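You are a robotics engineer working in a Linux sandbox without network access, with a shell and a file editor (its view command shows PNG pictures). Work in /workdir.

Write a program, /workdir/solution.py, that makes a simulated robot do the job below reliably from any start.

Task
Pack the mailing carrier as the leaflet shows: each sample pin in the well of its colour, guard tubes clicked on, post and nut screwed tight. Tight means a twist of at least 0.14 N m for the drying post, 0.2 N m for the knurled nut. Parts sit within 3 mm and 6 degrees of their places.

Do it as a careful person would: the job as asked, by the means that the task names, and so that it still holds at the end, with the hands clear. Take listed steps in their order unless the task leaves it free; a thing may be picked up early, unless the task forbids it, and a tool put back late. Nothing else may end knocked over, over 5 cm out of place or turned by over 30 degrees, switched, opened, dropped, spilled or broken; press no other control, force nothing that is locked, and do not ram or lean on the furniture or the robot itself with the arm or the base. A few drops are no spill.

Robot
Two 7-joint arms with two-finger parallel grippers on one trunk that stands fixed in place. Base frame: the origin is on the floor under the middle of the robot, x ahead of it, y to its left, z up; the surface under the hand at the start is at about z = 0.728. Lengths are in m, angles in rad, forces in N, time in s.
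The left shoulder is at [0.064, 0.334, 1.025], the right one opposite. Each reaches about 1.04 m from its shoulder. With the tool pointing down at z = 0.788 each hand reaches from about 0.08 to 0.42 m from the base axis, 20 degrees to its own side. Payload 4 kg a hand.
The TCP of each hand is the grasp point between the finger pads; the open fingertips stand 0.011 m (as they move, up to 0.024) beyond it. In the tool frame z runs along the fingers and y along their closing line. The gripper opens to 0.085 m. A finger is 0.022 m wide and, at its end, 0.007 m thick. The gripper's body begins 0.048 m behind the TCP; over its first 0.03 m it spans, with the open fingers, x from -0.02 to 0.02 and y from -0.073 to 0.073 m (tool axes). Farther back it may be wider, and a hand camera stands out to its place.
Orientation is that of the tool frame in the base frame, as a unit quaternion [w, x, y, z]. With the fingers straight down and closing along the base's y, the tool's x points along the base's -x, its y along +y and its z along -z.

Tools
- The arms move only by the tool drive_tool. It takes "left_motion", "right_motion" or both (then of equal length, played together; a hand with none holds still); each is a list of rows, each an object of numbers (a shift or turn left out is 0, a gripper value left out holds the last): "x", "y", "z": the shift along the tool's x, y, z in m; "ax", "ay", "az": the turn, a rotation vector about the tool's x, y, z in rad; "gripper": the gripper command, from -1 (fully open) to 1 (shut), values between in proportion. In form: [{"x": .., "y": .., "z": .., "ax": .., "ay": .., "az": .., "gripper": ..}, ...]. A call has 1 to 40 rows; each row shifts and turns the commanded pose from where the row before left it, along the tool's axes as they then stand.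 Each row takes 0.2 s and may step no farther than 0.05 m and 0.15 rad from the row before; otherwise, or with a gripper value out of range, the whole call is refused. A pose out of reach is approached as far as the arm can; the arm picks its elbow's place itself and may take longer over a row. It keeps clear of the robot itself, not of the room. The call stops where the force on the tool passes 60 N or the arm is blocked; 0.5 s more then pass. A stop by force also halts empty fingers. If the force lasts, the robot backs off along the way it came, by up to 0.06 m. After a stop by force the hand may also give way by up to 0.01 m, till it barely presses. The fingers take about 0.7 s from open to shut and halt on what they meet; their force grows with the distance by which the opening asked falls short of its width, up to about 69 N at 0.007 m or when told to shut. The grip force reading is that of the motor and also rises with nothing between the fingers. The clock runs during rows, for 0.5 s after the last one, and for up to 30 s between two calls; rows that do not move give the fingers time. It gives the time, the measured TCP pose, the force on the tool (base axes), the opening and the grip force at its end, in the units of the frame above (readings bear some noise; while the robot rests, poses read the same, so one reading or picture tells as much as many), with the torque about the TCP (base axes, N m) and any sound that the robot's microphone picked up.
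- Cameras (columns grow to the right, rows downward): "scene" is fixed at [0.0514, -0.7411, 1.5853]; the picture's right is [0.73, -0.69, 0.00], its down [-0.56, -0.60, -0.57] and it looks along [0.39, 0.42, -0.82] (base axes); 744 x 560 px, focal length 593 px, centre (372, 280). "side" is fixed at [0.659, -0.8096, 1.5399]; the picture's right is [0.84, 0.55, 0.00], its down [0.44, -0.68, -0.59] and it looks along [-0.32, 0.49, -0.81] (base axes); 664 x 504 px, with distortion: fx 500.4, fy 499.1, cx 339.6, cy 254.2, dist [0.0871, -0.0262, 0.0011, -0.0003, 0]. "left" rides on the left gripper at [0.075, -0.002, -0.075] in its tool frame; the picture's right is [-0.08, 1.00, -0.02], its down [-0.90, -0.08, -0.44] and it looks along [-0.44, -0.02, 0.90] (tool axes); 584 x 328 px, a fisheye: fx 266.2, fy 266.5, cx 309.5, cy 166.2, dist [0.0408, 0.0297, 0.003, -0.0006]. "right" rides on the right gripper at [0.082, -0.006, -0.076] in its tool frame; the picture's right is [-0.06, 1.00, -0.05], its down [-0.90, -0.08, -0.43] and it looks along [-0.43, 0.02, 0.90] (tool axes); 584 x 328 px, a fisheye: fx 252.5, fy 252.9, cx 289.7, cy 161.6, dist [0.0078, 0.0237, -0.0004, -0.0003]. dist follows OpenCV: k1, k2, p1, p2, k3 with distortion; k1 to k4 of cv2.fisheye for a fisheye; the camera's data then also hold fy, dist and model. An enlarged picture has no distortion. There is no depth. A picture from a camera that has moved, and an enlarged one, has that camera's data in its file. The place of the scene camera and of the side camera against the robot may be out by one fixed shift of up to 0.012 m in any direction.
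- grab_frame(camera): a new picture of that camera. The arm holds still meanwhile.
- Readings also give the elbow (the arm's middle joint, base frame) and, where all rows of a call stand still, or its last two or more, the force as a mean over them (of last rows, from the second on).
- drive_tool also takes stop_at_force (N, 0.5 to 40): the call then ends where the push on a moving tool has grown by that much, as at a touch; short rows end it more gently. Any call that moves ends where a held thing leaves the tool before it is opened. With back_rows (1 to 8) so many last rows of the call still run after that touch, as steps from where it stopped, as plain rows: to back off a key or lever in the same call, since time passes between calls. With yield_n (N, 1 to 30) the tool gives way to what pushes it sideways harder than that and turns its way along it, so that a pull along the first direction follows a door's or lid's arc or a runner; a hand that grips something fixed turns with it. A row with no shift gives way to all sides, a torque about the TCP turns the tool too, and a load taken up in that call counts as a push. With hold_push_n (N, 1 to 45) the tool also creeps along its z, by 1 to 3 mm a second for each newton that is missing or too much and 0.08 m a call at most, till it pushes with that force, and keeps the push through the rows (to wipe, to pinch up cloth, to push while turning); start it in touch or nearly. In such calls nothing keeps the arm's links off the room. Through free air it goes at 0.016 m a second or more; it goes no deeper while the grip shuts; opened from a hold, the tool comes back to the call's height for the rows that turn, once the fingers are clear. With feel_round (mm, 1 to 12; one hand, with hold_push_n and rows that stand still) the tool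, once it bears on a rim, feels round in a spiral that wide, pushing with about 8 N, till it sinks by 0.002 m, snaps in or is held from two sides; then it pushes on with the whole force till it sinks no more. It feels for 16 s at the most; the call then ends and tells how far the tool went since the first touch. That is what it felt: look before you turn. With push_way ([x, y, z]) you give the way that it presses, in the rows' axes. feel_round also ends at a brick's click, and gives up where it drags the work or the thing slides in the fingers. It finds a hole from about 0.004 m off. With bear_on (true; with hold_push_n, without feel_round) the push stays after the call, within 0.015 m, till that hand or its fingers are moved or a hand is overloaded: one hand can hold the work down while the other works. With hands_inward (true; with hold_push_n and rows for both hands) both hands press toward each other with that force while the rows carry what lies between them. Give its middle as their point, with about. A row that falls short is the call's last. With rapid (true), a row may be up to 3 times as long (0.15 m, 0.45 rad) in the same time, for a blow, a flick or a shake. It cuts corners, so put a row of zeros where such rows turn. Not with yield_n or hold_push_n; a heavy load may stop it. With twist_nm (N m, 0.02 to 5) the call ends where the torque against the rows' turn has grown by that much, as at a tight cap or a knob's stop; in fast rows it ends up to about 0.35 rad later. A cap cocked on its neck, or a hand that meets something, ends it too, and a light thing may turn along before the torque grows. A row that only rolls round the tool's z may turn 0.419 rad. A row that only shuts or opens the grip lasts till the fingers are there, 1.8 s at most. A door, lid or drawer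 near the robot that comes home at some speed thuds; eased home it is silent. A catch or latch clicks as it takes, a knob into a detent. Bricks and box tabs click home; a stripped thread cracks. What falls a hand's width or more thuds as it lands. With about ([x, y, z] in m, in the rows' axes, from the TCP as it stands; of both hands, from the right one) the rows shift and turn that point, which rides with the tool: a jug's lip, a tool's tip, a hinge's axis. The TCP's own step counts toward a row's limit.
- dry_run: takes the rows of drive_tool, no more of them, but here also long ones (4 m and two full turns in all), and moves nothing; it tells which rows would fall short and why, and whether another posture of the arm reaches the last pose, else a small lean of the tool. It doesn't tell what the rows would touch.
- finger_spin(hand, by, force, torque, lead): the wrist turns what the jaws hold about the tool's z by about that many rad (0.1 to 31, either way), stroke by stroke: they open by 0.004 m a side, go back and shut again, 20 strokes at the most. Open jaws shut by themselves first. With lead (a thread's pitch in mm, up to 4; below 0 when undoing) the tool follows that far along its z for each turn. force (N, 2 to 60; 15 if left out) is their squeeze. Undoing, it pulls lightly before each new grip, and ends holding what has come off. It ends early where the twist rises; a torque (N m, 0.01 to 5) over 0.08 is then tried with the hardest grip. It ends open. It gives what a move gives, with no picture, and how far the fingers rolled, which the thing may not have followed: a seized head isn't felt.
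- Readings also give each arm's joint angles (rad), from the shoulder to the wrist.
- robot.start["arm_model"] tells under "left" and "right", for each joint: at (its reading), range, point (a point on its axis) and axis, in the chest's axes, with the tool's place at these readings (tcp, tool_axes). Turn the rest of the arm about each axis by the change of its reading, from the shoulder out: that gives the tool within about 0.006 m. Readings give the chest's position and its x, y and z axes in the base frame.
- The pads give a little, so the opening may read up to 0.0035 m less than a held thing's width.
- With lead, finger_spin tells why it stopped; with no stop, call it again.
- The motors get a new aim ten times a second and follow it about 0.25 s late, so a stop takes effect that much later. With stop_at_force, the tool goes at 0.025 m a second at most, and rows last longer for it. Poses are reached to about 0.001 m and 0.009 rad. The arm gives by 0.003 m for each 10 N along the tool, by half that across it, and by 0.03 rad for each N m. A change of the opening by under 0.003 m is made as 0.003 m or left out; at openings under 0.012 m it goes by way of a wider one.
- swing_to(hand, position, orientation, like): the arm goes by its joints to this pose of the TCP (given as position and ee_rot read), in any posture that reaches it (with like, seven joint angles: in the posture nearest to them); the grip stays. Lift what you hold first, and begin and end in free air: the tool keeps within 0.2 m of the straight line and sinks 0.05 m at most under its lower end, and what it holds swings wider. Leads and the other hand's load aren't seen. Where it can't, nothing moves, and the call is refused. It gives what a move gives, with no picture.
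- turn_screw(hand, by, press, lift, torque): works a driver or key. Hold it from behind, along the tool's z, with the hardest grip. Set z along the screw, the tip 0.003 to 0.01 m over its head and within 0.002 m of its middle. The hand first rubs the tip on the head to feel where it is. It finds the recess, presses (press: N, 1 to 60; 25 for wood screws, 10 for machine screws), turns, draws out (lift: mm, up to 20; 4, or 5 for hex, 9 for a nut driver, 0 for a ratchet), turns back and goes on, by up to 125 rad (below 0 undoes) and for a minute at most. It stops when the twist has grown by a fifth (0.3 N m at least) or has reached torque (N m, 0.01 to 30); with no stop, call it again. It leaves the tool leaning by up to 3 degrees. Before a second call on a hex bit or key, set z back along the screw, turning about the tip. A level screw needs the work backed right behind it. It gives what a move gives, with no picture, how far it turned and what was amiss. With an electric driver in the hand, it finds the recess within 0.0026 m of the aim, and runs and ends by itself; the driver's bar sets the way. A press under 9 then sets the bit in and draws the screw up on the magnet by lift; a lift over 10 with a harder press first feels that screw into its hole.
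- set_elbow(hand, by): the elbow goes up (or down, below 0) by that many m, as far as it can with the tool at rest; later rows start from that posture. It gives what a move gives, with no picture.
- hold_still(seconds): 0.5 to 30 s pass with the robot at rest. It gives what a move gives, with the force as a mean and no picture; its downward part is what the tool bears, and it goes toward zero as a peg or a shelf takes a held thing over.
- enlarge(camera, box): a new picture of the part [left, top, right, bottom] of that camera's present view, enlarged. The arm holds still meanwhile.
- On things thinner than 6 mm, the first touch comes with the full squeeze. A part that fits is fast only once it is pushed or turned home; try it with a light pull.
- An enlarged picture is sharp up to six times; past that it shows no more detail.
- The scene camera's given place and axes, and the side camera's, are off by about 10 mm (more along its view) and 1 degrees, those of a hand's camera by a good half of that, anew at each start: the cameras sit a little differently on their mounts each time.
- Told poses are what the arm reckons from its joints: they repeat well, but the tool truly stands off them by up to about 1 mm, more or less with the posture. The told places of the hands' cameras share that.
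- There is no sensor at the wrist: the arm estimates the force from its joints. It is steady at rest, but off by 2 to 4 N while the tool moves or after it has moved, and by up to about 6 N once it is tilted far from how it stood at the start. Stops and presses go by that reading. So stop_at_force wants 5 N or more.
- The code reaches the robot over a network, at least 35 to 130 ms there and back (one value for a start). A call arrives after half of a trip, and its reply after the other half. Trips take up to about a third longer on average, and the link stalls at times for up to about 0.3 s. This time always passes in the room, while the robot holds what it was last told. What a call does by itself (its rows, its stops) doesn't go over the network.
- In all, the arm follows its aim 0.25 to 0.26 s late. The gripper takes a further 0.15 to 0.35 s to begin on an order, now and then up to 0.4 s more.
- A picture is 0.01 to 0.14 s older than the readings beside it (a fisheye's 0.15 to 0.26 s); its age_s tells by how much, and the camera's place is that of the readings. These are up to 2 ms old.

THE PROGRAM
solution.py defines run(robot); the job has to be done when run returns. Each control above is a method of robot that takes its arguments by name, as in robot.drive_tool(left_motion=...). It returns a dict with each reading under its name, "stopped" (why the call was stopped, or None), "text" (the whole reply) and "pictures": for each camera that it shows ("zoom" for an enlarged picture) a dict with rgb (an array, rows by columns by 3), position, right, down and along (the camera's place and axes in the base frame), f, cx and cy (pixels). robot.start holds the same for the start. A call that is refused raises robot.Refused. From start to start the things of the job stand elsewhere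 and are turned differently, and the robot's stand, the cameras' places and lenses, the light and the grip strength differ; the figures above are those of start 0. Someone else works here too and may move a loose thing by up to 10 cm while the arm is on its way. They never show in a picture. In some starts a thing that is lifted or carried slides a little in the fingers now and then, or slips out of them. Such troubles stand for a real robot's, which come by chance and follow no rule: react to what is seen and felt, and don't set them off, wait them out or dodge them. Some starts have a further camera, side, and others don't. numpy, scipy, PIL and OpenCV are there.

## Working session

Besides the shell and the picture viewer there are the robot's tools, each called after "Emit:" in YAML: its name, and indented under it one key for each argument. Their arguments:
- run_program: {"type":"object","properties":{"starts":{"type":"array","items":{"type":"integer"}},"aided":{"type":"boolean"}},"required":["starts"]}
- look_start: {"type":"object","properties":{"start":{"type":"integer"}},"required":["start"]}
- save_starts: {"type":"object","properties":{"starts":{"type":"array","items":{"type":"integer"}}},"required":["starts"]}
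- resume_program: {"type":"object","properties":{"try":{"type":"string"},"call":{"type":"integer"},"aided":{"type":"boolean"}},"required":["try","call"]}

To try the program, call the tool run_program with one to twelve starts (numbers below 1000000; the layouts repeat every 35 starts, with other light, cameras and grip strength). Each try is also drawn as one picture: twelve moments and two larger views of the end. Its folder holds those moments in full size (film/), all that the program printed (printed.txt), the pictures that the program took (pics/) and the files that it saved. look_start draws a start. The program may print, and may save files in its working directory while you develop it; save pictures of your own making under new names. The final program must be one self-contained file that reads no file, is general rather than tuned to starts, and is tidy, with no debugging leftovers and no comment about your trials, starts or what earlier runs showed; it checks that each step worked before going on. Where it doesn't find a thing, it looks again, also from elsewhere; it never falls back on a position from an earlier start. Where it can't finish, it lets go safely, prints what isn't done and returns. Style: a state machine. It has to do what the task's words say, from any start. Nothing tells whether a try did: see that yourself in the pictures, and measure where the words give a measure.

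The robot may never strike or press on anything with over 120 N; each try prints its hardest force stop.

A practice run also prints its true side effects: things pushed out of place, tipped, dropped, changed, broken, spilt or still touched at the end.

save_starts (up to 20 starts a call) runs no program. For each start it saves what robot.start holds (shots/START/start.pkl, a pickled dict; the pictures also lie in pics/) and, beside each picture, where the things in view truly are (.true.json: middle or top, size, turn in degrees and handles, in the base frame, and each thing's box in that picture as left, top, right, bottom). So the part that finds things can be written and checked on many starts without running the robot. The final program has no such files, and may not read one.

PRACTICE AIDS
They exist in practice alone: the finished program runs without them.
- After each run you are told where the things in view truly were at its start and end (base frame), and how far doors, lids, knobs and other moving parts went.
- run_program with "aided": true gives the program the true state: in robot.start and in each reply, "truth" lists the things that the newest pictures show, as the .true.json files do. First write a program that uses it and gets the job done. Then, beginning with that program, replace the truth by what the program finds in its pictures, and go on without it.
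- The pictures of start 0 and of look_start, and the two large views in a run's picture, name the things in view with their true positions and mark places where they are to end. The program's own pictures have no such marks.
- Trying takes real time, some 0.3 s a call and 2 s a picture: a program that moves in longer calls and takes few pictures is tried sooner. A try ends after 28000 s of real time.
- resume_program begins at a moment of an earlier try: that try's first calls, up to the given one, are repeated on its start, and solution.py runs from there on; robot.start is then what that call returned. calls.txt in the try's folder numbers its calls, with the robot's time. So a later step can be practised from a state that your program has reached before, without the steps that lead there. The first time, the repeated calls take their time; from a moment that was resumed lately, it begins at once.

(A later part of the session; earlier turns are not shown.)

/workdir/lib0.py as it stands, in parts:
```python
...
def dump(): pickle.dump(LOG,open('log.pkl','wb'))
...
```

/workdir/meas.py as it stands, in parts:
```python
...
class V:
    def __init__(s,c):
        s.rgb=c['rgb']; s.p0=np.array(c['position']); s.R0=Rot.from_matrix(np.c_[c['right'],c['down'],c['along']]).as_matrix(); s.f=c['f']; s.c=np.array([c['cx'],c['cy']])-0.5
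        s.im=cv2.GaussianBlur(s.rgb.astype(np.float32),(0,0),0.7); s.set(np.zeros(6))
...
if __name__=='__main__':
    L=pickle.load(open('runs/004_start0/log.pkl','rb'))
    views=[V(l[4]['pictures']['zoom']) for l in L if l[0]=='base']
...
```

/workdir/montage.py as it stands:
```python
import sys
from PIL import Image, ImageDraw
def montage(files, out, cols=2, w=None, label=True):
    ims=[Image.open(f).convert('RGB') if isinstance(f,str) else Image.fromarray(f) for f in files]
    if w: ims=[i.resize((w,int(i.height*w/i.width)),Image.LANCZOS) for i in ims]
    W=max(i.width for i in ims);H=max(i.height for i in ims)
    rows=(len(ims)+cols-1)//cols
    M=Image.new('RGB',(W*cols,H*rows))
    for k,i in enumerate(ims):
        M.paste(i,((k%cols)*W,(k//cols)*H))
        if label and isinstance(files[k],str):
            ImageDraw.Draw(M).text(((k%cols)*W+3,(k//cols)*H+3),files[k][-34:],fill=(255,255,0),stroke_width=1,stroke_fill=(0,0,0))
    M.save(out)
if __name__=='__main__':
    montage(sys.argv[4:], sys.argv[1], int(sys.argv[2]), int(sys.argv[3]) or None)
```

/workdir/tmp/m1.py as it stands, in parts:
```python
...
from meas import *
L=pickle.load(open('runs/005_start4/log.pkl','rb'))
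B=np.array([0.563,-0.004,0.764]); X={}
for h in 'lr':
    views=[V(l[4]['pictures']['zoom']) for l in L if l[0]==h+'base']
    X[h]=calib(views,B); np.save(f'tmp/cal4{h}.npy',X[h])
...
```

View /workdir/tmp/m.png

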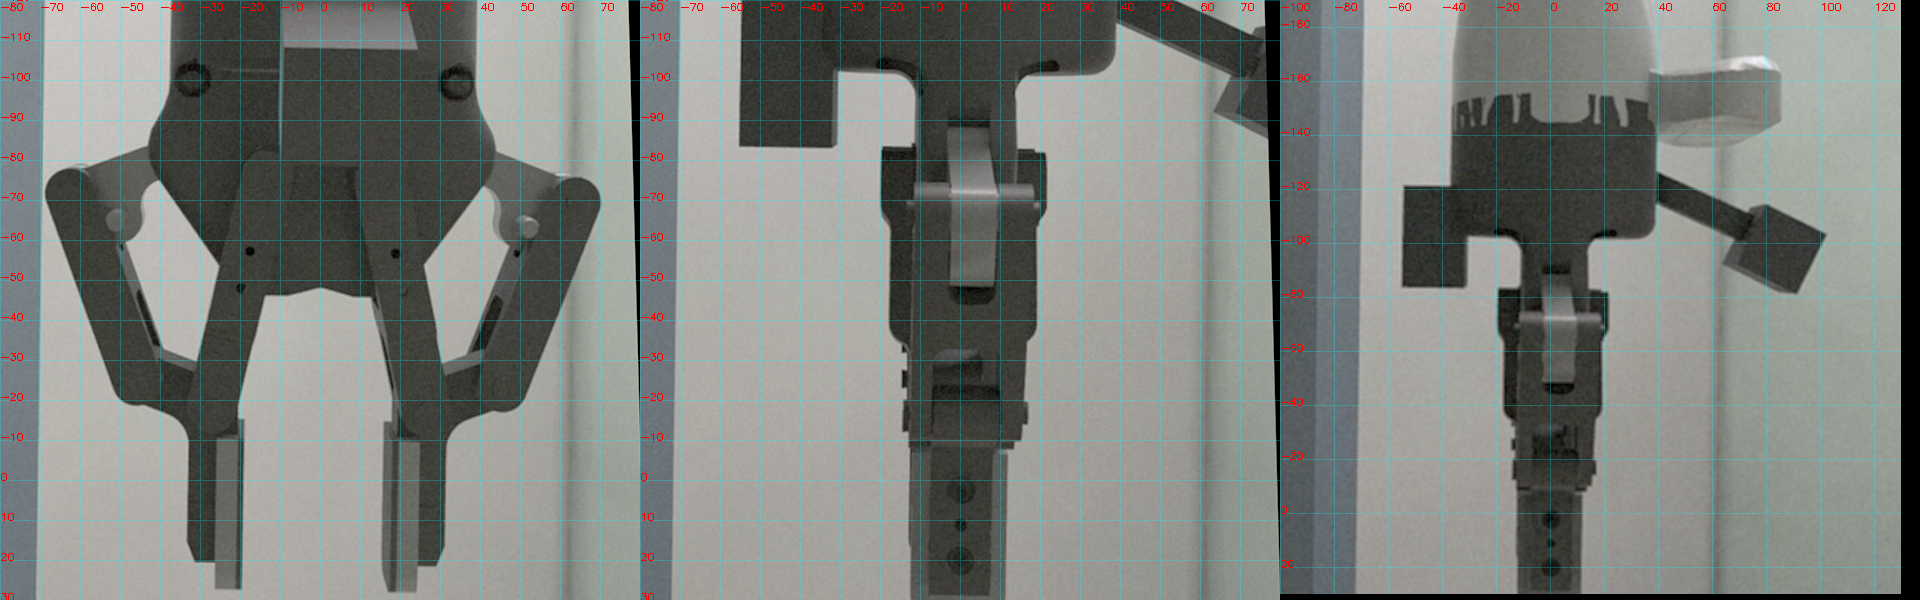

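View /workdir/tmp/m2.png

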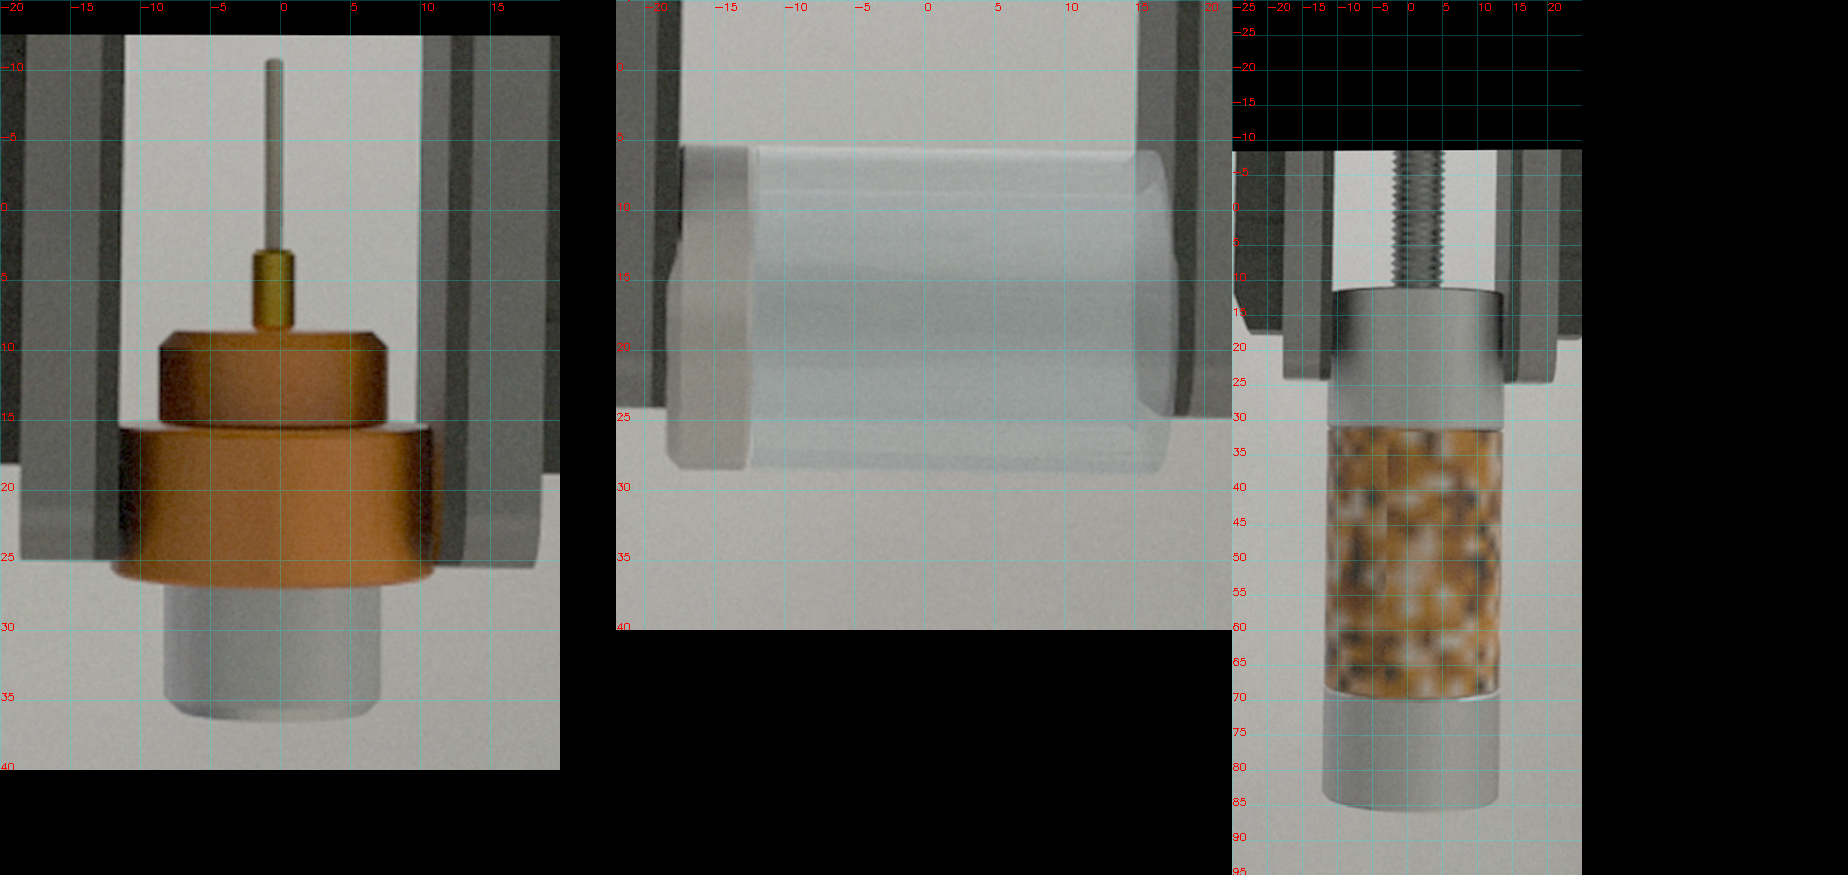

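```bash
cd /workdir; mkdir -p src; cat > src/10_head.py <<'EOF'
"""Packs the mailing carrier: pins, guard tubes, drying post, cover, washer and nut.

Every part is a solid of revolution, so one edge fitter measures them all: on the table, in the
fingers and on the carrier. The hand cameras are calibrated on the carrier's base, which also gives
the size of the kit and the height of the table. Everything else in the way is mapped by stereo.
The state machine that does the job is the class Packer at the end of this file.
"""
import itertools
from dataclasses import dataclass, field
from functools import cached_property

import cv2
import numpy as np
from scipy.optimize import least_squares, linear_sum_assignment
from scipy.spatial import ConvexHull, cKDTree
from scipy.spatial.transform import Rotation

MM = 1e-3
DEG = np.pi / 180
UP = np.array([0.0, 0.0, 1.0])
ROUGH_TABLE_HEIGHT = 0.73


class Setback(Exception):
    """A step did not work; the state machine decides what to do about it."""


# ---------------------------------------------------------------------------------------------
# Geometry
# ---------------------------------------------------------------------------------------------

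def length(v):
    return np.linalg.norm(v, axis=-1)


def unit(v):
    return v / np.maximum(length(v), 1e-12)[..., None]


def flat(v):
    return v * [1.0, 1.0, 0.0]


def heading(azimuth):
    return np.stack([np.cos(azimuth), np.sin(azimuth), np.zeros_like(azimuth)], axis=-1)


def azimuth_of(v):
    return np.arctan2(v[..., 1], v[..., 0])


def around(count):
    return np.arange(count) * 2 * np.pi / count


def wrapped(angle):
    return (angle + np.pi) % (2 * np.pi) - np.pi


def angle_between(a, b):
    return np.arctan2(length(np.cross(a, b)), a @ b)


def turn(rotation_vector):
    return cv2.Rodrigues(np.asarray(rotation_vector, float))[0]


def turn_vector(matrix):
    return Rotation.from_matrix(matrix).as_rotvec()


def turn_onto(a, b):
    """The smallest rotation that takes the direction a to the direction b."""
    axis = np.cross(a, b)
    if length(axis) < 1e-9:
        axis = np.cross(a, [0.6, 0.8, 0.1])
    return turn(unit(axis) * angle_between(a, b))


@dataclass(frozen=True, eq=False)
class Pose:
    p: np.ndarray
    R: np.ndarray

    @property
    def axis(self):
        return self.R[:, 2]

    def outward(self, points):
        return points @ self.R.T + self.p

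    def inward(self, points):
        return (points - self.p) @ self.R

    def __matmul__(self, other):
        return Pose(self.outward(other.p), self.R @ other.R)

    def inverse(self):
        return Pose(-self.p @ self.R, self.R.T)

    def shifted(self, by):
        return Pose(self.p + by, self.R)

    def turned(self, matrix, about):
        return Pose(about + matrix @ (self.p - about), matrix @ self.R)

    def toward(self, other, share):
        return Pose(self.p + share * (other.p - self.p),
                    self.R @ turn(share * turn_vector(self.R.T @ other.R)))


EOF
cat > src/20_shapes.py <<'EOF'
# ---------------------------------------------------------------------------------------------
# Shapes of the parts and of the hand
# ---------------------------------------------------------------------------------------------

class Lathe:
    """A solid of revolution about z, from (radius, height) corners that run bottom to top."""

    def __init__(self, outside, bore=(), at=(0, 0, 0), clear_below=0.0, scale=MM):
        self.outside = np.array(outside, float) * scale
        self.bore = np.array(bore, float).reshape(-1, 2) * scale
        self.at = np.array(at, float) * scale
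        self.clear_below = clear_below * scale
        self.radius = self.outside[:, 0].max()

    def scaled(self, scale):
        return Lathe(self.outside, self.bore, self.at, self.clear_below, scale)

    def contains(self, points, opaque_only):
        x, y, z = np.moveaxis(points - self.at, -1, 0)
        r = np.hypot(x, y)
        low = max(self.outside[0, 1], self.clear_below if opaque_only else 0.0)
        inside = (r < self.radius) & (z > low) & (z < self.outside[-1, 1])
        r, z = r[inside], z[inside]
        solid = r < np.interp(z, self.outside[:, 1], self.outside[:, 0]) - 0.03 * MM
        if len(self.bore):
            solid &= r > np.interp(z, self.bore[:, 1], self.bore[:, 0]) + 0.03 * MM
        inside[inside] = solid
        return inside

    def edges(self, eye):
        """Points and tangents of the corner circles, and of the flanks as seen from eye."""
        points, tangents = [], []
        for r, z in np.vstack([self.outside, self.bore]):
            if r > 2 * MM:
                angles = around(int(18 * np.sqrt(r / MM)))
                points.append(r * heading(angles) + z * UP)
                tangents.append(heading(angles + np.pi / 2))
        to_eye = flat(eye - self.at)
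        for (r, low), (upper_r, high) in itertools.pairwise(self.outside):
            if r == upper_r and r < length(to_eye) and high - low > 2 * MM:
                heights = np.arange(low + 0.5 * MM, high, 0.8 * MM)
                for side in (-1, 1):
                    foot = r * heading(azimuth_of(to_eye) + side * np.arccos(r / length(to_eye)))
                    points.append(foot + heights[:, None] * UP)
                    tangents.append(np.tile(UP, (len(heights), 1)))
        return np.vstack(points) + self.at, np.vstack(tangents)

    def skin(self):
        """Points all over the outside, a few millimetres apart."""
        step = 3 * MM if self.radius < 20 * MM else 6 * MM
        corners = np.vstack([self.outside, [0.0, self.outside[-1, 1]]])
        rings = [ring for a, b in itertools.pairwise(corners)
                 for ring in np.linspace(a, b, int(length(b - a) / step) + 1, endpoint=False)]
        return np.vstack([r * heading(around(int(6.3 * r / step) + 1)) + z * UP
                          for r, z in rings]) + self.at


class Shape:
    """A part: lathes with parallel axes. Its origin is the middle of its foot."""

    SIGHT_STEPS = np.geomspace(0.4 * MM, 110 * MM, 26)

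    def __init__(self, *lathes):
        self.lathes = lathes
        self.radius = max(lathe.radius for lathe in lathes)
        self.height = max(lathe.outside[-1, 1] + lathe.at[2] for lathe in lathes)
        self.middle = UP * self.height / 2
        self.reach = np.hypot(self.radius, self.height / 2)

    def scaled(self, scale):
        return Shape(*(lathe.scaled(scale) for lathe in self.lathes))

    @cached_property
    def skin(self):
        return np.vstack([lathe.skin() for lathe in self.lathes])

    def hides(self, points, eye, opaque_only=True):
        sight = points[:, None] + unit(eye - points)[:, None] * self.SIGHT_STEPS[:, None]
        return np.any([lathe.contains(sight, opaque_only) for lathe in self.lathes], axis=(0, 2))

    def edges(self, pose, eye):
        """The edges that show from eye when the shape stands at pose."""
        eye = pose.inward(eye)
        points, tangents = map(np.vstack, zip(*(lathe.edges(eye) for lathe in self.lathes)))
        shown = ~self.hides(points, eye)
        return pose.outward(points[shown]), tangents[shown] @ pose.R.T

    def resting(self, axis, spot):
        """The pose with that axis whose middle is over spot and whose lowest point is level with it."""
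        R = turn_onto(UP, axis)
        return Pose(spot - flat(R @ self.middle) - UP * (self.skin @ R[2]).min(), R)


WELL_CIRCLE, WELL_FLOOR, WELL_TOP = 45.0, 20.2, 29.7

SHAPES = {
    "base": Shape(
        Lathe([(70, 2.5), (70, 14.7), (61, 14.7), (61, 18.7), (59.5, WELL_FLOOR), (3.8, WELL_FLOOR),
               (3.8, 31.4), (2.8, 32.5)]),
        *(Lathe([(12.65, WELL_FLOOR), (12.65, WELL_TOP)],
                bore=[(7.75, WELL_FLOOR), (7.75, 28.6), (8.85, WELL_TOP)],
                at=WELL_CIRCLE * heading(angle)) for angle in around(6))),
    "pin": Shape(Lathe([(6.5, 0), (7.5, 1.1), (7.5, 9.5), (11.2, 9.5), (11.2, 20), (8, 20), (8, 25.4),
                        (6.9, 26.5), (1.4, 26.5), (1.4, 32), (0.6, 32), (0.6, 45)])),
    "tube": Shape(Lathe([(11.2, 0), (11.2, 28.5), (11.2, 32.5), (10.2, 33.5)], clear_below=28.5)),
    "post": Shape(Lathe([(12.2, 0), (12.2, 15), (12.2, 52), (12.2, 71.5), (3.7, 71.5), (3.7, 107.3),
                         (2.8, 108.3)])),
    "cover": Shape(Lathe([(64.5, 0), (64.5, 74), (16, 74), (16, 93)], bore=[(4.2, 74), (4.2, 93)],
                         clear_below=74)),
    "washer": Shape(Lathe([(13, 0), (13, 8.4)], bore=[(5.2, 0), (4.1, 1.1), (4.1, 7.3), (5.2, 8.4)])),
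    "nut": Shape(Lathe([(9, 0), (9, 5), (14, 5), (14, 20)], bore=[(4, 0), (4, 20)])),
}


def fingertip(opening):
    """How far the fingertips stand beyond the TCP; the fingers swing on links."""
    return np.sqrt(0.05715 ** 2 - (opening / 2 - 0.0055) ** 2) - 0.033


def hand_boxes(opening, camera):
    """Boxes (low corner, high corner) in the tool frame that enclose the hand. Pads come first."""
    half, tip = opening / 2 / MM, fingertip(opening) / MM
    finger = [((-11, 0, -38), (11, 7.5, 0)), ((-8, 7.5, -42), (8, 14, -6.5)),
              ((-15, 0, -62), (15, 33, -40)), ((-19, 0, -82), (19, 42, -58))]
    one = np.array(finger) + [0, half, tip]
    both = np.stack([one, np.sort(one * [1, -1, 1], axis=1)], axis=1).reshape(-1, 2, 3)
    body = [((-20, -72, -105), (20, 72, -48)), ((-39, -39, -170), (39, 39, -103)),
            ((-47, -47, -360), (47, 47, -170)), ((-58, -20, -125), (-32, 20, -85)),
            ((38, -48, -172), (88, 48, -138)), camera / MM + [(-22, -19, -40), (22, 19, 5)]]
    return np.vstack([both, body]) * MM


def box_gaps(points, boxes):
    """For each box, the distance to the nearest of the points."""
    if not len(points):
        return np.full(len(boxes), np.inf)
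    points, boxes = points.astype(np.float32).T[None], boxes.astype(np.float32)[..., None]
    beyond = np.maximum(np.maximum(boxes[:, 0] - points, points - boxes[:, 1]), 0)
    return np.sqrt((beyond * beyond).sum(axis=1).min(axis=1))


EOF
cat > src/30_vision.py <<'EOF'
# ---------------------------------------------------------------------------------------------
# Measuring in pictures
# ---------------------------------------------------------------------------------------------

def camera_pose(data):
    axes = np.column_stack([data["right"], data["down"], data["along"]])
    return Pose(np.array(data["position"], float), Rotation.from_matrix(axes).as_matrix())


def lens_pixels(data, rays):
    """Where directions in a camera's own axes fall in its picture."""
    x, y, z = np.moveaxis(rays, -1, 0)
    if data.get("model") == "fisheye":
        across = np.maximum(np.hypot(x, y), 1e-12)
        angle = np.arctan2(across, z)
        gain = angle * np.polyval([*data["dist"][::-1], 1.0], angle ** 2) / across
    else:
        gain = 1 / np.maximum(z, 1e-6)
        if data.get("model") == "radial":
            squared = np.minimum((x * x + y * y) * gain ** 2, 1.0)
            gain = gain * (1 + data["dist"][0] * squared + data["dist"][1] * squared ** 2)
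    return np.stack([x * gain * data["f"] + data["cx"] - 0.5,
                     y * gain * data.get("fy", data["f"]) + data["cy"] - 0.5], axis=-1)


def sample(image, pixels):
    return cv2.remap(image, pixels.astype(np.float32), None, cv2.INTER_LINEAR,
                     borderMode=cv2.BORDER_REPLICATE)


class Picture:
    """A picture with the pose of its camera and, for a hand's camera, the hand that blocks the view."""

    def __init__(self, data, camera, tool=None, boxes=()):
        self.data, self.camera, self.tool, self.boxes = data, camera, tool, boxes
        self.rgb = np.ascontiguousarray(data["rgb"])
        self.size = np.array(self.rgb.shape[1::-1])

    @cached_property
    def smooth(self):
        return cv2.GaussianBlur(self.rgb.astype(np.float32), (0, 0), 0.8)

    @cached_property
    def grain(self):
        """The step between neighbouring pixels that noise alone makes."""
        return max(float(np.median(length(np.diff(self.smooth[::4], axis=1)))), 0.3)

    def pixels(self, points):
        return lens_pixels(self.data, self.camera.inward(points))

    def rays(self, pixels):
        """Directions of pixels of a picture without distortion."""
        xy = (pixels + 0.5 - [self.data["cx"], self.data["cy"]]) / self.data["f"]
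        return np.concatenate([xy, np.ones_like(xy[..., :1])], axis=-1) @ self.camera.R.T

    def on_level(self, pixels, height):
        rays = self.rays(pixels)
        return self.camera.p + rays * ((height - self.camera.p[2]) / rays[..., 2])[..., None]

    def pixel_size(self, point):
        return self.camera.inward(point)[2] / self.data["f"]

    def shows(self, points, margin=3):
        """Whether points lie in the picture and are not behind the hand."""
        pixels = self.pixels(points)
        shown = ((pixels > margin) & (pixels < self.size - 1 - margin)).all(axis=-1)
        if len(self.boxes):
            eye = self.tool.inward(self.camera.p)
            sight = self.tool.inward(points) - eye + 1e-12
            for low, high in self.boxes:
                a, b = (low - eye) / sight, (high - eye) / sight
                enter, leave = np.minimum(a, b).max(axis=-1), np.maximum(a, b).min(axis=-1)
                shown &= (enter > leave) | (enter > 1) | (leave < 0)
        return shown

    def colour_at(self, points):
        shown = points[self.shows(points)]
        if not len(shown):
            return None
        return np.median(sample(self.smooth, self.pixels(shown)[None])[0], axis=0)

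    def plan_view(self, centre, half, cell):
        """The picture laid on the level plane through centre: rows run along y, columns along x."""
        steps = np.arange(-round(half / cell), round(half / cell) + 1) * cell
        points = centre + np.stack([*np.meshgrid(steps, steps), np.zeros((len(steps),) * 2)], -1)
        blur = 0.45 * cell / self.pixel_size(centre)
        image = cv2.GaussianBlur(self.smooth, (0, 0), blur) if blur > 0.8 else self.smooth
        return sample(image, self.pixels(points)), points

    def nearest_edges(self, pixels, normals, window):
        """For each pixel, how far along its normal the likeliest edge lies, and how distinct it is."""
        steps = np.linspace(-1, 1, 2 * int(2 * window + 3) + 1) * int(2 * window + 3) / 2
        line = pixels[:, None] + normals[:, None] * steps[:, None]
        aside = (normals[:, ::-1] * [1.5, -1.5])[:, None]
        left, middle, right = (sample(self.smooth, line + k * aside) for k in (-1, 0, 1))
        profile = (left + middle + right) / 3
        slope = length(profile[:, 2:] - profile[:, :-2])
        skew = length(right - left)[:, 2:-2] / 3
        before, here, after = slope[:, :-2], slope[:, 1:-1], slope[:, 2:]
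        peak = (here > before) & (here >= after) & (here > 1.6 * self.grain) & (here > 2 * skew)
        distinct = peak * here / (here + 3 * self.grain)
        best = np.argmax(distinct * np.exp(-(steps[2:-2] / window) ** 2), axis=1)
        at = np.arange(len(pixels)), best
        bend = np.minimum(before[at] - 2 * here[at] + after[at], -1e-6)
        return steps[2:-2][best] + np.clip(0.25 * (before[at] - after[at]) / bend, -1, 1), distinct[at]


@dataclass
class Fit:
    pose: Pose
    support: float
    shown: float


def match_edges(picture, shape, pose, window, screens):
    """The shape's edges that should show, and how far (in pixels) the picture's lie from them."""
    points, tangents = shape.edges(pose, picture.camera.p)
    shown = picture.shows(points)
    for screen, screen_pose in screens:
        shown &= ~screen.hides(screen_pose.inward(points), screen_pose.inward(picture.camera.p))
    if shown.sum() < 20:
        return None
    points, tangents = points[shown], tangents[shown]
    pixels = picture.pixels(points)
    normals = unit(picture.pixels(points + 1e-5 * tangents) - pixels)[:, ::-1] * [1, -1]
    offsets, distinct = picture.nearest_edges(pixels, normals, window)
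    slopes = np.stack([((picture.pixels(points + 1e-5 * way) - pixels) * normals).sum(axis=1) / 1e-5
                       for way in np.eye(3)], axis=1)
    return points, slopes, offsets, distinct, shown.mean()


def fit_pose(picture, shape, guess, play, axes=np.eye(3), search=2.5 * MM, screens=()):
    """Moves the shape from guess until its edges lie on the picture's.

    play holds how far it may plausibly be shifted along, and turned about, the three axes.
    screens are (shape, pose) pairs of things that may stand in front of it.
    """
    pose, moved, firmness = guess, np.zeros(6), np.diag(1 / np.square(play))
    pixel = picture.pixel_size(guess.outward(shape.middle))
    if pixel <= 0:
        return Fit(guess, 0.0, 0.0)
    finest = max(0.3 * MM / pixel, 1.5)
    for window in [*np.geomspace(max(search / pixel, finest), finest, 6), finest]:
        matched = match_edges(picture, shape, pose, window, screens)
        if matched is None:
            return Fit(guess, 0.0, 0.0)
        points, slopes, offsets, distinct, shown = matched
        middle = pose.outward(shape.middle)
        jacobian = np.hstack([slopes @ axes, np.cross(points - middle, slopes) @ axes])
        misses = offsets
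        for spread in np.linspace(0.7, 0.25, 5) * window:
            weighted = jacobian.T * distinct ** 2 / (spread ** 2 + misses ** 2) / 8
            step = np.linalg.solve(weighted @ jacobian + firmness, weighted @ offsets - firmness @ moved)
            misses = offsets - jacobian @ step
        pose = pose.turned(turn(axes @ step[3:]), middle).shifted(axes @ step[:3])
        moved += step
    return Fit(pose, float(np.mean((distinct > 0) & (np.abs(misses) < 0.6 * finest))), float(shown))


EOF
cat > dev.py <<'EOF'
import glob, pickle, sys, time
for _f in sorted(glob.glob('/workdir/src/*.py')): exec(compile(open(_f).read(), _f, 'exec'))
from montage import montage
np.set_printoptions(precision=3,suppress=True,linewidth=200)
def draw(pic, items, text='', up=1):
    im=cv2.resize((255*(pic.rgb/255.)**0.7).astype(np.uint8),None,fx=up,fy=up,interpolation=cv2.INTER_CUBIC)
    for shape,pose in items:
        fin=max(0.3*MM/pic.pixel_size(pose.p),1.5)
        m=match_edges(pic,shape,pose,fin,())
        if m is None: continue
        for u,o,d in zip(pic.pixels(m[0]),m[2],m[3]):
            cv2.circle(im,tuple(np.round(((u+.5)*up-.5)*16).astype(int).tolist()),14,(0,255,0) if d>0 and abs(o)<0.6*fin else (255,0,255),-1,cv2.LINE_AA,4)
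    cv2.putText(im,text,(5,24),0,0.8,(0,0,0),4); cv2.putText(im,text,(5,24),0,0.8,(255,255,0),2)
    return im
EOF
cat > refine.py <<'EOF'
"""joint fit of named dimensions + per-view poses"""
from dev import *
def refine(make, dims, obs, fixed, play, windows=(1.2,0.8,0.6,0.5,0.4,0.3,0.3,0.3), scale=1.0):
    names=[k for k in dims if k not in fixed]; dims=dict(dims); d0=dict(dims)
    for w in windows:
        shape=make(dims).scaled(scale); H=np.eye(len(names))/2.0**2; g=np.array([d0[k]-dims[k] for k in names])/2.0**2
        alt=[make({**dims,k:dims[k]+1e-6}).scaled(scale) for k in names]; sup=[]
        for o in obs:
            pic=o[0]; f=fit_pose(pic,shape,o[1],play,search=w*MM); o[1]=pose=f.pose; sup.append(f.support)
            win=max(w*MM/pic.pixel_size(pose.p),1.5)
            P,S,off,dis,_=match_edges(pic,shape,pose,win,())
            eye=pose.inward(pic.camera.p); allp=lambda s:pose.outward(np.vstack([l.edges(eye)[0] for l in s.lathes]))
            A=allp(shape); idx=cKDTree(A).query(P)[1]
            Jd=np.stack([((B[idx]-A[idx])*S).sum(1)/1e-6 if len(B:=allp(s))==len(A) else 0*off for s in alt],1)
            Jp=np.hstack([S,np.cross(P-pose.outward(shape.middle),S)]); W=dis**2/((0.3*win)**2+off**2)/8
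            Hpp=(Jp.T*W)@Jp+np.diag(1/np.square(play)); Hdp=(Jd.T*W)@Jp
            H+=(Jd.T*W)@Jd-Hdp@np.linalg.solve(Hpp,Hdp.T); g+=(Jd.T*W)@off-Hdp@np.linalg.solve(Hpp,(Jp.T*W)@off)
        for k,d in zip(names,np.linalg.solve(H,g)): dims[k]+=d
    print({k:round(float(v),2) for k,v in dims.items()}); print('  sd',np.sqrt(np.diag(np.linalg.inv(H))),'support',np.array(sup))
    return dims
MAKE=dict(
 base=(lambda d:Shape(Lathe([(d['R'],d['z0']),(d['R'],d['z1']),(d['r1'],d['z1']),(d['r1'],d['z2']),(d['r2'],d['fl']),(d['rs'],d['fl']),(d['rs'],d['zs']),(d['rt'],d['zt'])]),*(Lathe([(d['ro'],d['fl']),(d['ro'],d['top'])],bore=[(d['ri'],d['fl']),(d['ri'],d['zc']),(d['rc'],d['top'])],at=d['C']*heading(a)) for a in around(6))),
   dict(R=70,z0=2.5,z1=14.7,r1=61,z2=18.7,r2=59.5,fl=20.2,rs=3.8,zs=31.4,rt=2.8,zt=32.5,ro=12.65,top=29.7,ri=7.75,zc=28.6,rc=8.85,C=45)),
 pin=(lambda d:Shape(Lathe([(d['r0'],0),(d['r1'],d['z0']),(d['r1'],d['z1']),(d['r2'],d['z1']),(d['r2'],d['z2']),(d['r3'],d['z2']),(d['r3'],d['z3']),(d['r4'],d['z4']),(d['r5'],d['z4']),(d['r5'],32),(d['r6'],32),(d['r6'],45)])),
   dict(r0=6.5,r1=7.5,z0=1.1,z1=9.5,r2=11.2,z2=20,r3=8,z3=25.4,r4=6.9,z4=26.5,r5=1.4,r6=0.6)),
 tube=(lambda d:Shape(Lathe([(d['r'],0),(d['r'],d['z1']),(d['r'],d['z2']),(d['r2'],d['z3'])],clear_below=d['z1'])),dict(r=11.2,z1=28.5,z2=32.5,r2=10.2,z3=33.5)),
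 post=(lambda d:Shape(Lathe([(d['r'],0),(d['r'],d['z1']),(d['r'],d['z2']),(d['r'],d['z3']),(d['rs'],d['z3']),(d['rs'],d['z4']),(d['rt'],d['z5'])])),dict(r=12.2,z1=15,z2=52,z3=71.5,rs=3.7,z4=107.3,rt=2.8,z5=108.3)),
 cover=(lambda d:Shape(Lathe([(d['r'],0),(d['r'],d['z1']),(d['rk'],d['z1']),(d['rk'],d['z2'])],bore=[(d['rb'],d['z1']),(d['rb'],d['z2'])],clear_below=d['z1'])),dict(r=64.5,z1=76,rk=17,z2=93,rb=4.2)),
 washer=(lambda d:Shape(Lathe([(d['r'],0),(d['r'],d['h'])],bore=[(d['rc'],0),(d['rb'],d['c']),(d['rb'],d['h']-d['c']),(d['rc'],d['h'])])),dict(r=13,h=8.4,rc=5.2,rb=4.1,c=1.1)),
 nut=(lambda d:Shape(Lathe([(9,0),(9,d['z1']),(d['r'],d['z1']),(d['r'],d['h'])],bore=[(d['rb'],0),(d['rb'],d['h'])])),dict(r=14,z1=5,h=20,rb=4)))
def handeye(obs,s0=1.0):
    told=[camera_pose(o[0].data) for o in obs]; rel=[o[0].camera.inverse()@o[1] for o in obs]; b=obs[0][1]
    def res(x):
        c=Pose(x[:3]*MM,turn(x[3:6]*1e-3)); r=[]
        for t,q in zip(told,rel):
            P=t@c@Pose(q.p*(1+x[10]*1e-3),q.R); r+=[(P.p-b.p-x[6:9]*MM)/(0.2*MM),turn_vector(P.R@turn(UP*(azimuth_of(b.R[:,0])+x[9]*1e-3)).T)/2e-3]
        return np.r_[np.concatenate(r),x[:3]/6,x[3:6]/10]
    f=least_squares(res,np.zeros(11)); x=f.x; print('handeye',x, 'rms',f.fun[:-6].reshape(-1,6).std(0)*[.2,.2,.2,2,2,2], b.p*1e3+x[6:9])
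    return Pose(x[:3]*MM,turn(x[3:6]*1e-3)), s0*(1+x[10]*1e-3)
if __name__=='__main__':
    L0=pickle.load(open('runs/004_start0/log.pkl','rb')); L4=pickle.load(open('runs/005_start4/log.pkl','rb'))
    def pic(l,c,w=0.085): d=l[4]['pictures']['zoom']; return Picture(d,camera_pose(d)@c,Pose(l[1],l[2]),hand_boxes(w,np.zeros(3))[:9])
    groups=[]
    for L,tag,f,B in ((L0,'base','cal0',[0.508,-0.238,0.758]),(L4,'lbase','cal4l',[0.563,-0.004,0.764]),(L4,'rbase','cal4r',[0.563,-0.004,0.764])):
        x=np.load(f'tmp/{f}.npy'); c=Pose(x[:3]*MM,turn(x[3:6]*1e-3))
        groups.append([[pic(l,c),Pose(B+x[6:9]*MM-UP*0.030,turn(UP*x[9]*1e-3))] for l in L if l[0]==tag])
    free=[.02,.02,.02,.1,.1,.1]
    d=refine(*MAKE['base'],sum(groups,[]),('C','top'),free,scale=1.011)
    cal=[handeye(g,1.011) for g in groups]; pickle.dump([(c.p,c.R,s) for c,s in cal],open('tmp/cal.pkl','wb'))
    ims=[draw(groups[0][7][0],[(MAKE['base'][0](d).scaled(1.011),groups[0][7][1])])]
    T=0.7277; st=dict(pin=([0.29,-0.21,T],UP),washer=([0.274,-0.46,T],UP),nut=([0.413,-0.247,T],UP),post=([0.504,-0.068,0.743],UP),cover=([0.574,-0.406,T],UP),tube=([0.36,-0.196,T],heading(-19*DEG)),tubemat=([0.375,-0.454,0.738],heading(-22*DEG)))
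    for kind in ('pin','washer','nut','post','cover','tube'):
        s=cal[0][1]; sh=MAKE[kind][0](MAKE[kind][1]).scaled(s); obs=[]
        for l in L0:
            if l[0].startswith(kind):
                p=pic(l,cal[0][0]); g=sh.resting(st[l[0]][1],np.array(st[l[0]][0])+[0.001,-0.0005,0])
                f=max((fit_pose(p,sh,g.shifted(np.array([dx,dy,0])*MM),[.003,.003,.001,1e-3,1e-3,.05]) for dx in (-3,0,3) for dy in (-3,0,3)),key=lambda f:f.support); obs.append([p,f.pose])
        for l in L4:
            if l[0][:2]==('held',kind):
                d=l[4]['pictures']['zoom']; tool=Pose(*l[0][2:]); w=dict(pin=.0225,washer=.026,post=.0245,tube=.034)[kind]
                p=Picture(d,camera_pose(d)@cal[1][0],tool,hand_boxes(w,np.zeros(3))[:9])
                g=tool@(Pose(UP*dict(pin=.0348,washer=.0257,post=.0815)[kind],turn_onto(UP,-UP)) if kind!='tube' else Pose(np.array([0,.017,.0165]),turn_onto(UP,np.array([0,-1.,0]))))
                f=fit_pose(p,sh,g,[.001,.001,.001,.02,.02,.02])
                if f.shown>0.4: obs.append([p,f.pose])
        print(kind); d=refine(*MAKE[kind],obs,('h',) if kind=='nut' else (),[.0002,.0002,.0002,.003,.003,.003],scale=s)
        print(np.array([o[1].p*1e3 for o in obs]).round(1).tolist())
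        for o in obs[:3:2]: ims.append(draw(o[0],[(MAKE[kind][0](d).scaled(s),o[1])]))
    montage(ims[:12],'tmp/m.png',4,480)
EOF
time python3 refine.py
```

```text
{'R': 69.93, 'z0': 1.29, 'z1': 14.93, 'r1': 60.88, 'z2': 18.32, 'r2': 59.48, 'fl': 19.91, 'rs': 3.72, 'zs': 31.01, 'rt': 2.79, 'zt': 32.72, 'ro': 12.62, 'top': 29.7, 'ri': 7.74, 'zc': 28.74, 'rc': 8.86, 'C': 45.0}
  sd [0.01  0.179 0.033 0.01  0.037 0.01  0.022 0.011 0.075 0.017 0.06  0.004 0.005 0.02  0.006] support [0.904 0.879 0.921 0.894 0.917 0.935 0.934 0.881 0.892 0.881 0.885 0.876 0.903 0.926 0.902 0.93  0.929 0.91  0.913 0.895 0.895]
handeye [-2.539 -4.247 -5.603  6.72  -5.487  8.661 -0.15   0.215 -0.687  0.227 -0.306] rms [0.145 0.128 0.172 0.651 0.736 0.482] [ 509.332 -238.465  727.015]
handeye [ -8.825  -0.606   0.119  10.043  -7.789  -2.011   0.94   -1.181  -4.343 -12.244  11.184] rms [0.169 0.185 0.329 0.703 0.956 0.971] [563.025  -2.969 733.958]
handeye [-0.423  5.707  0.474  7.167 -4.364 -5.821  0.128 -0.032 -0.234  7.066 -2.876] rms [0.073 0.122 0.114 0.65  0.801 0.614] [563.682  -2.703 734.613]
pin
{'r0': 6.6, 'r1': 7.56, 'z0': 0.94, 'z1': 9.85, 'r2': 11.25, 'z2': 19.66, 'r3': 7.97, 'z3': 25.39, 'r4': 6.83, 'z4': 26.5, 'r5': 1.5, 'r6': 0.56}
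  sd [0.054 0.033 0.084 0.087 0.021 0.074 0.024 0.082 0.036 0.068 0.04  0.025] support [0.918 0.922 0.926 0.721 0.903]
[[291.3, -209.6, 726.6], [291.3, -210.1, 726.4], [291.0, -210.0, 725.6], [448.7, -118.9, 964.4], [448.8, -109.3, 982.1]]
washer
{'r': 13.03, 'h': 8.31, 'rc': 5.14, 'rb': 4.16, 'c': 0.69}
  sd [0.021 0.064 0.05  0.03  0.073] support [0.903 0.927 0.866 0.702 0.728]
[[276.1, -461.6, 727.5], [274.9, -460.8, 727.8], [274.9, -462.4, 727.7], [448.9, -118.4, 972.4], [448.7, -119.7, 985.9]]
nut
{'r': 13.91, 'z1': 4.94, 'h': 20.0, 'rb': 4.14}
  sd [0.038 0.296 0.053] support [0.786 0.154 0.167]
[[408.6, -251.8, 727.6], [413.9, -243.8, 727.5], [413.7, -248.3, 727.4]]
post
{'r': 12.14, 'z1': 15.09, 'z2': 51.08, 'z3': 70.39, 'rs': 3.71, 'z4': 107.68, 'rt': 2.78, 'z5': 109.11}
  sd [0.012 0.06  0.066 0.115 0.013 0.126 0.026 0.106] support [0.783 0.774 0.804 0.724 0.75  0.648 0.893 0.589]
[[504.9, -67.8, 742.5], [504.5, -67.9, 743.2], [505.0, -68.3, 742.0], [505.5, -68.3, 741.7], [505.1, -67.6, 741.5], [448.7, -117.1, 946.6], [449.7, -118.2, 946.9], [449.6, -69.7, 956.4]]
cover
{'r': 64.39, 'z1': 76.88, 'rk': 17.53, 'z2': 92.48, 'rb': 4.42}
  sd [0.036 0.111 0.028 0.114 0.047] support [0.692 0.655 0.722 0.779 0.748]
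[[575.3, -407.2, 727.8], [574.7, -406.9, 728.0], [574.6, -406.9, 727.8], [575.5, -406.8, 728.6], [575.9, -407.7, 727.8]]
tube
{'r': 11.21, 'z1': 28.2, 'z2': 32.59, 'r2': 10.23, 'z3': 33.52}
  sd [0.012 0.043 0.048 0.037 0.039] support [0.835 0.757 0.843 0.838 0.701 0.81  0.746 0.56 ]
[[346.0, -189.9, 739.3], [345.3, -189.7, 739.5], [345.3, -191.8, 738.2], [360.5, -447.9, 749.0], [360.1, -447.4, 749.3], [360.0, -448.6, 748.0], [465.9, -119.3, 981.3], [465.7, -125.9, 991.7]]
real	0m44.141s
user	0m43.180s
sys	0m0.478s
```

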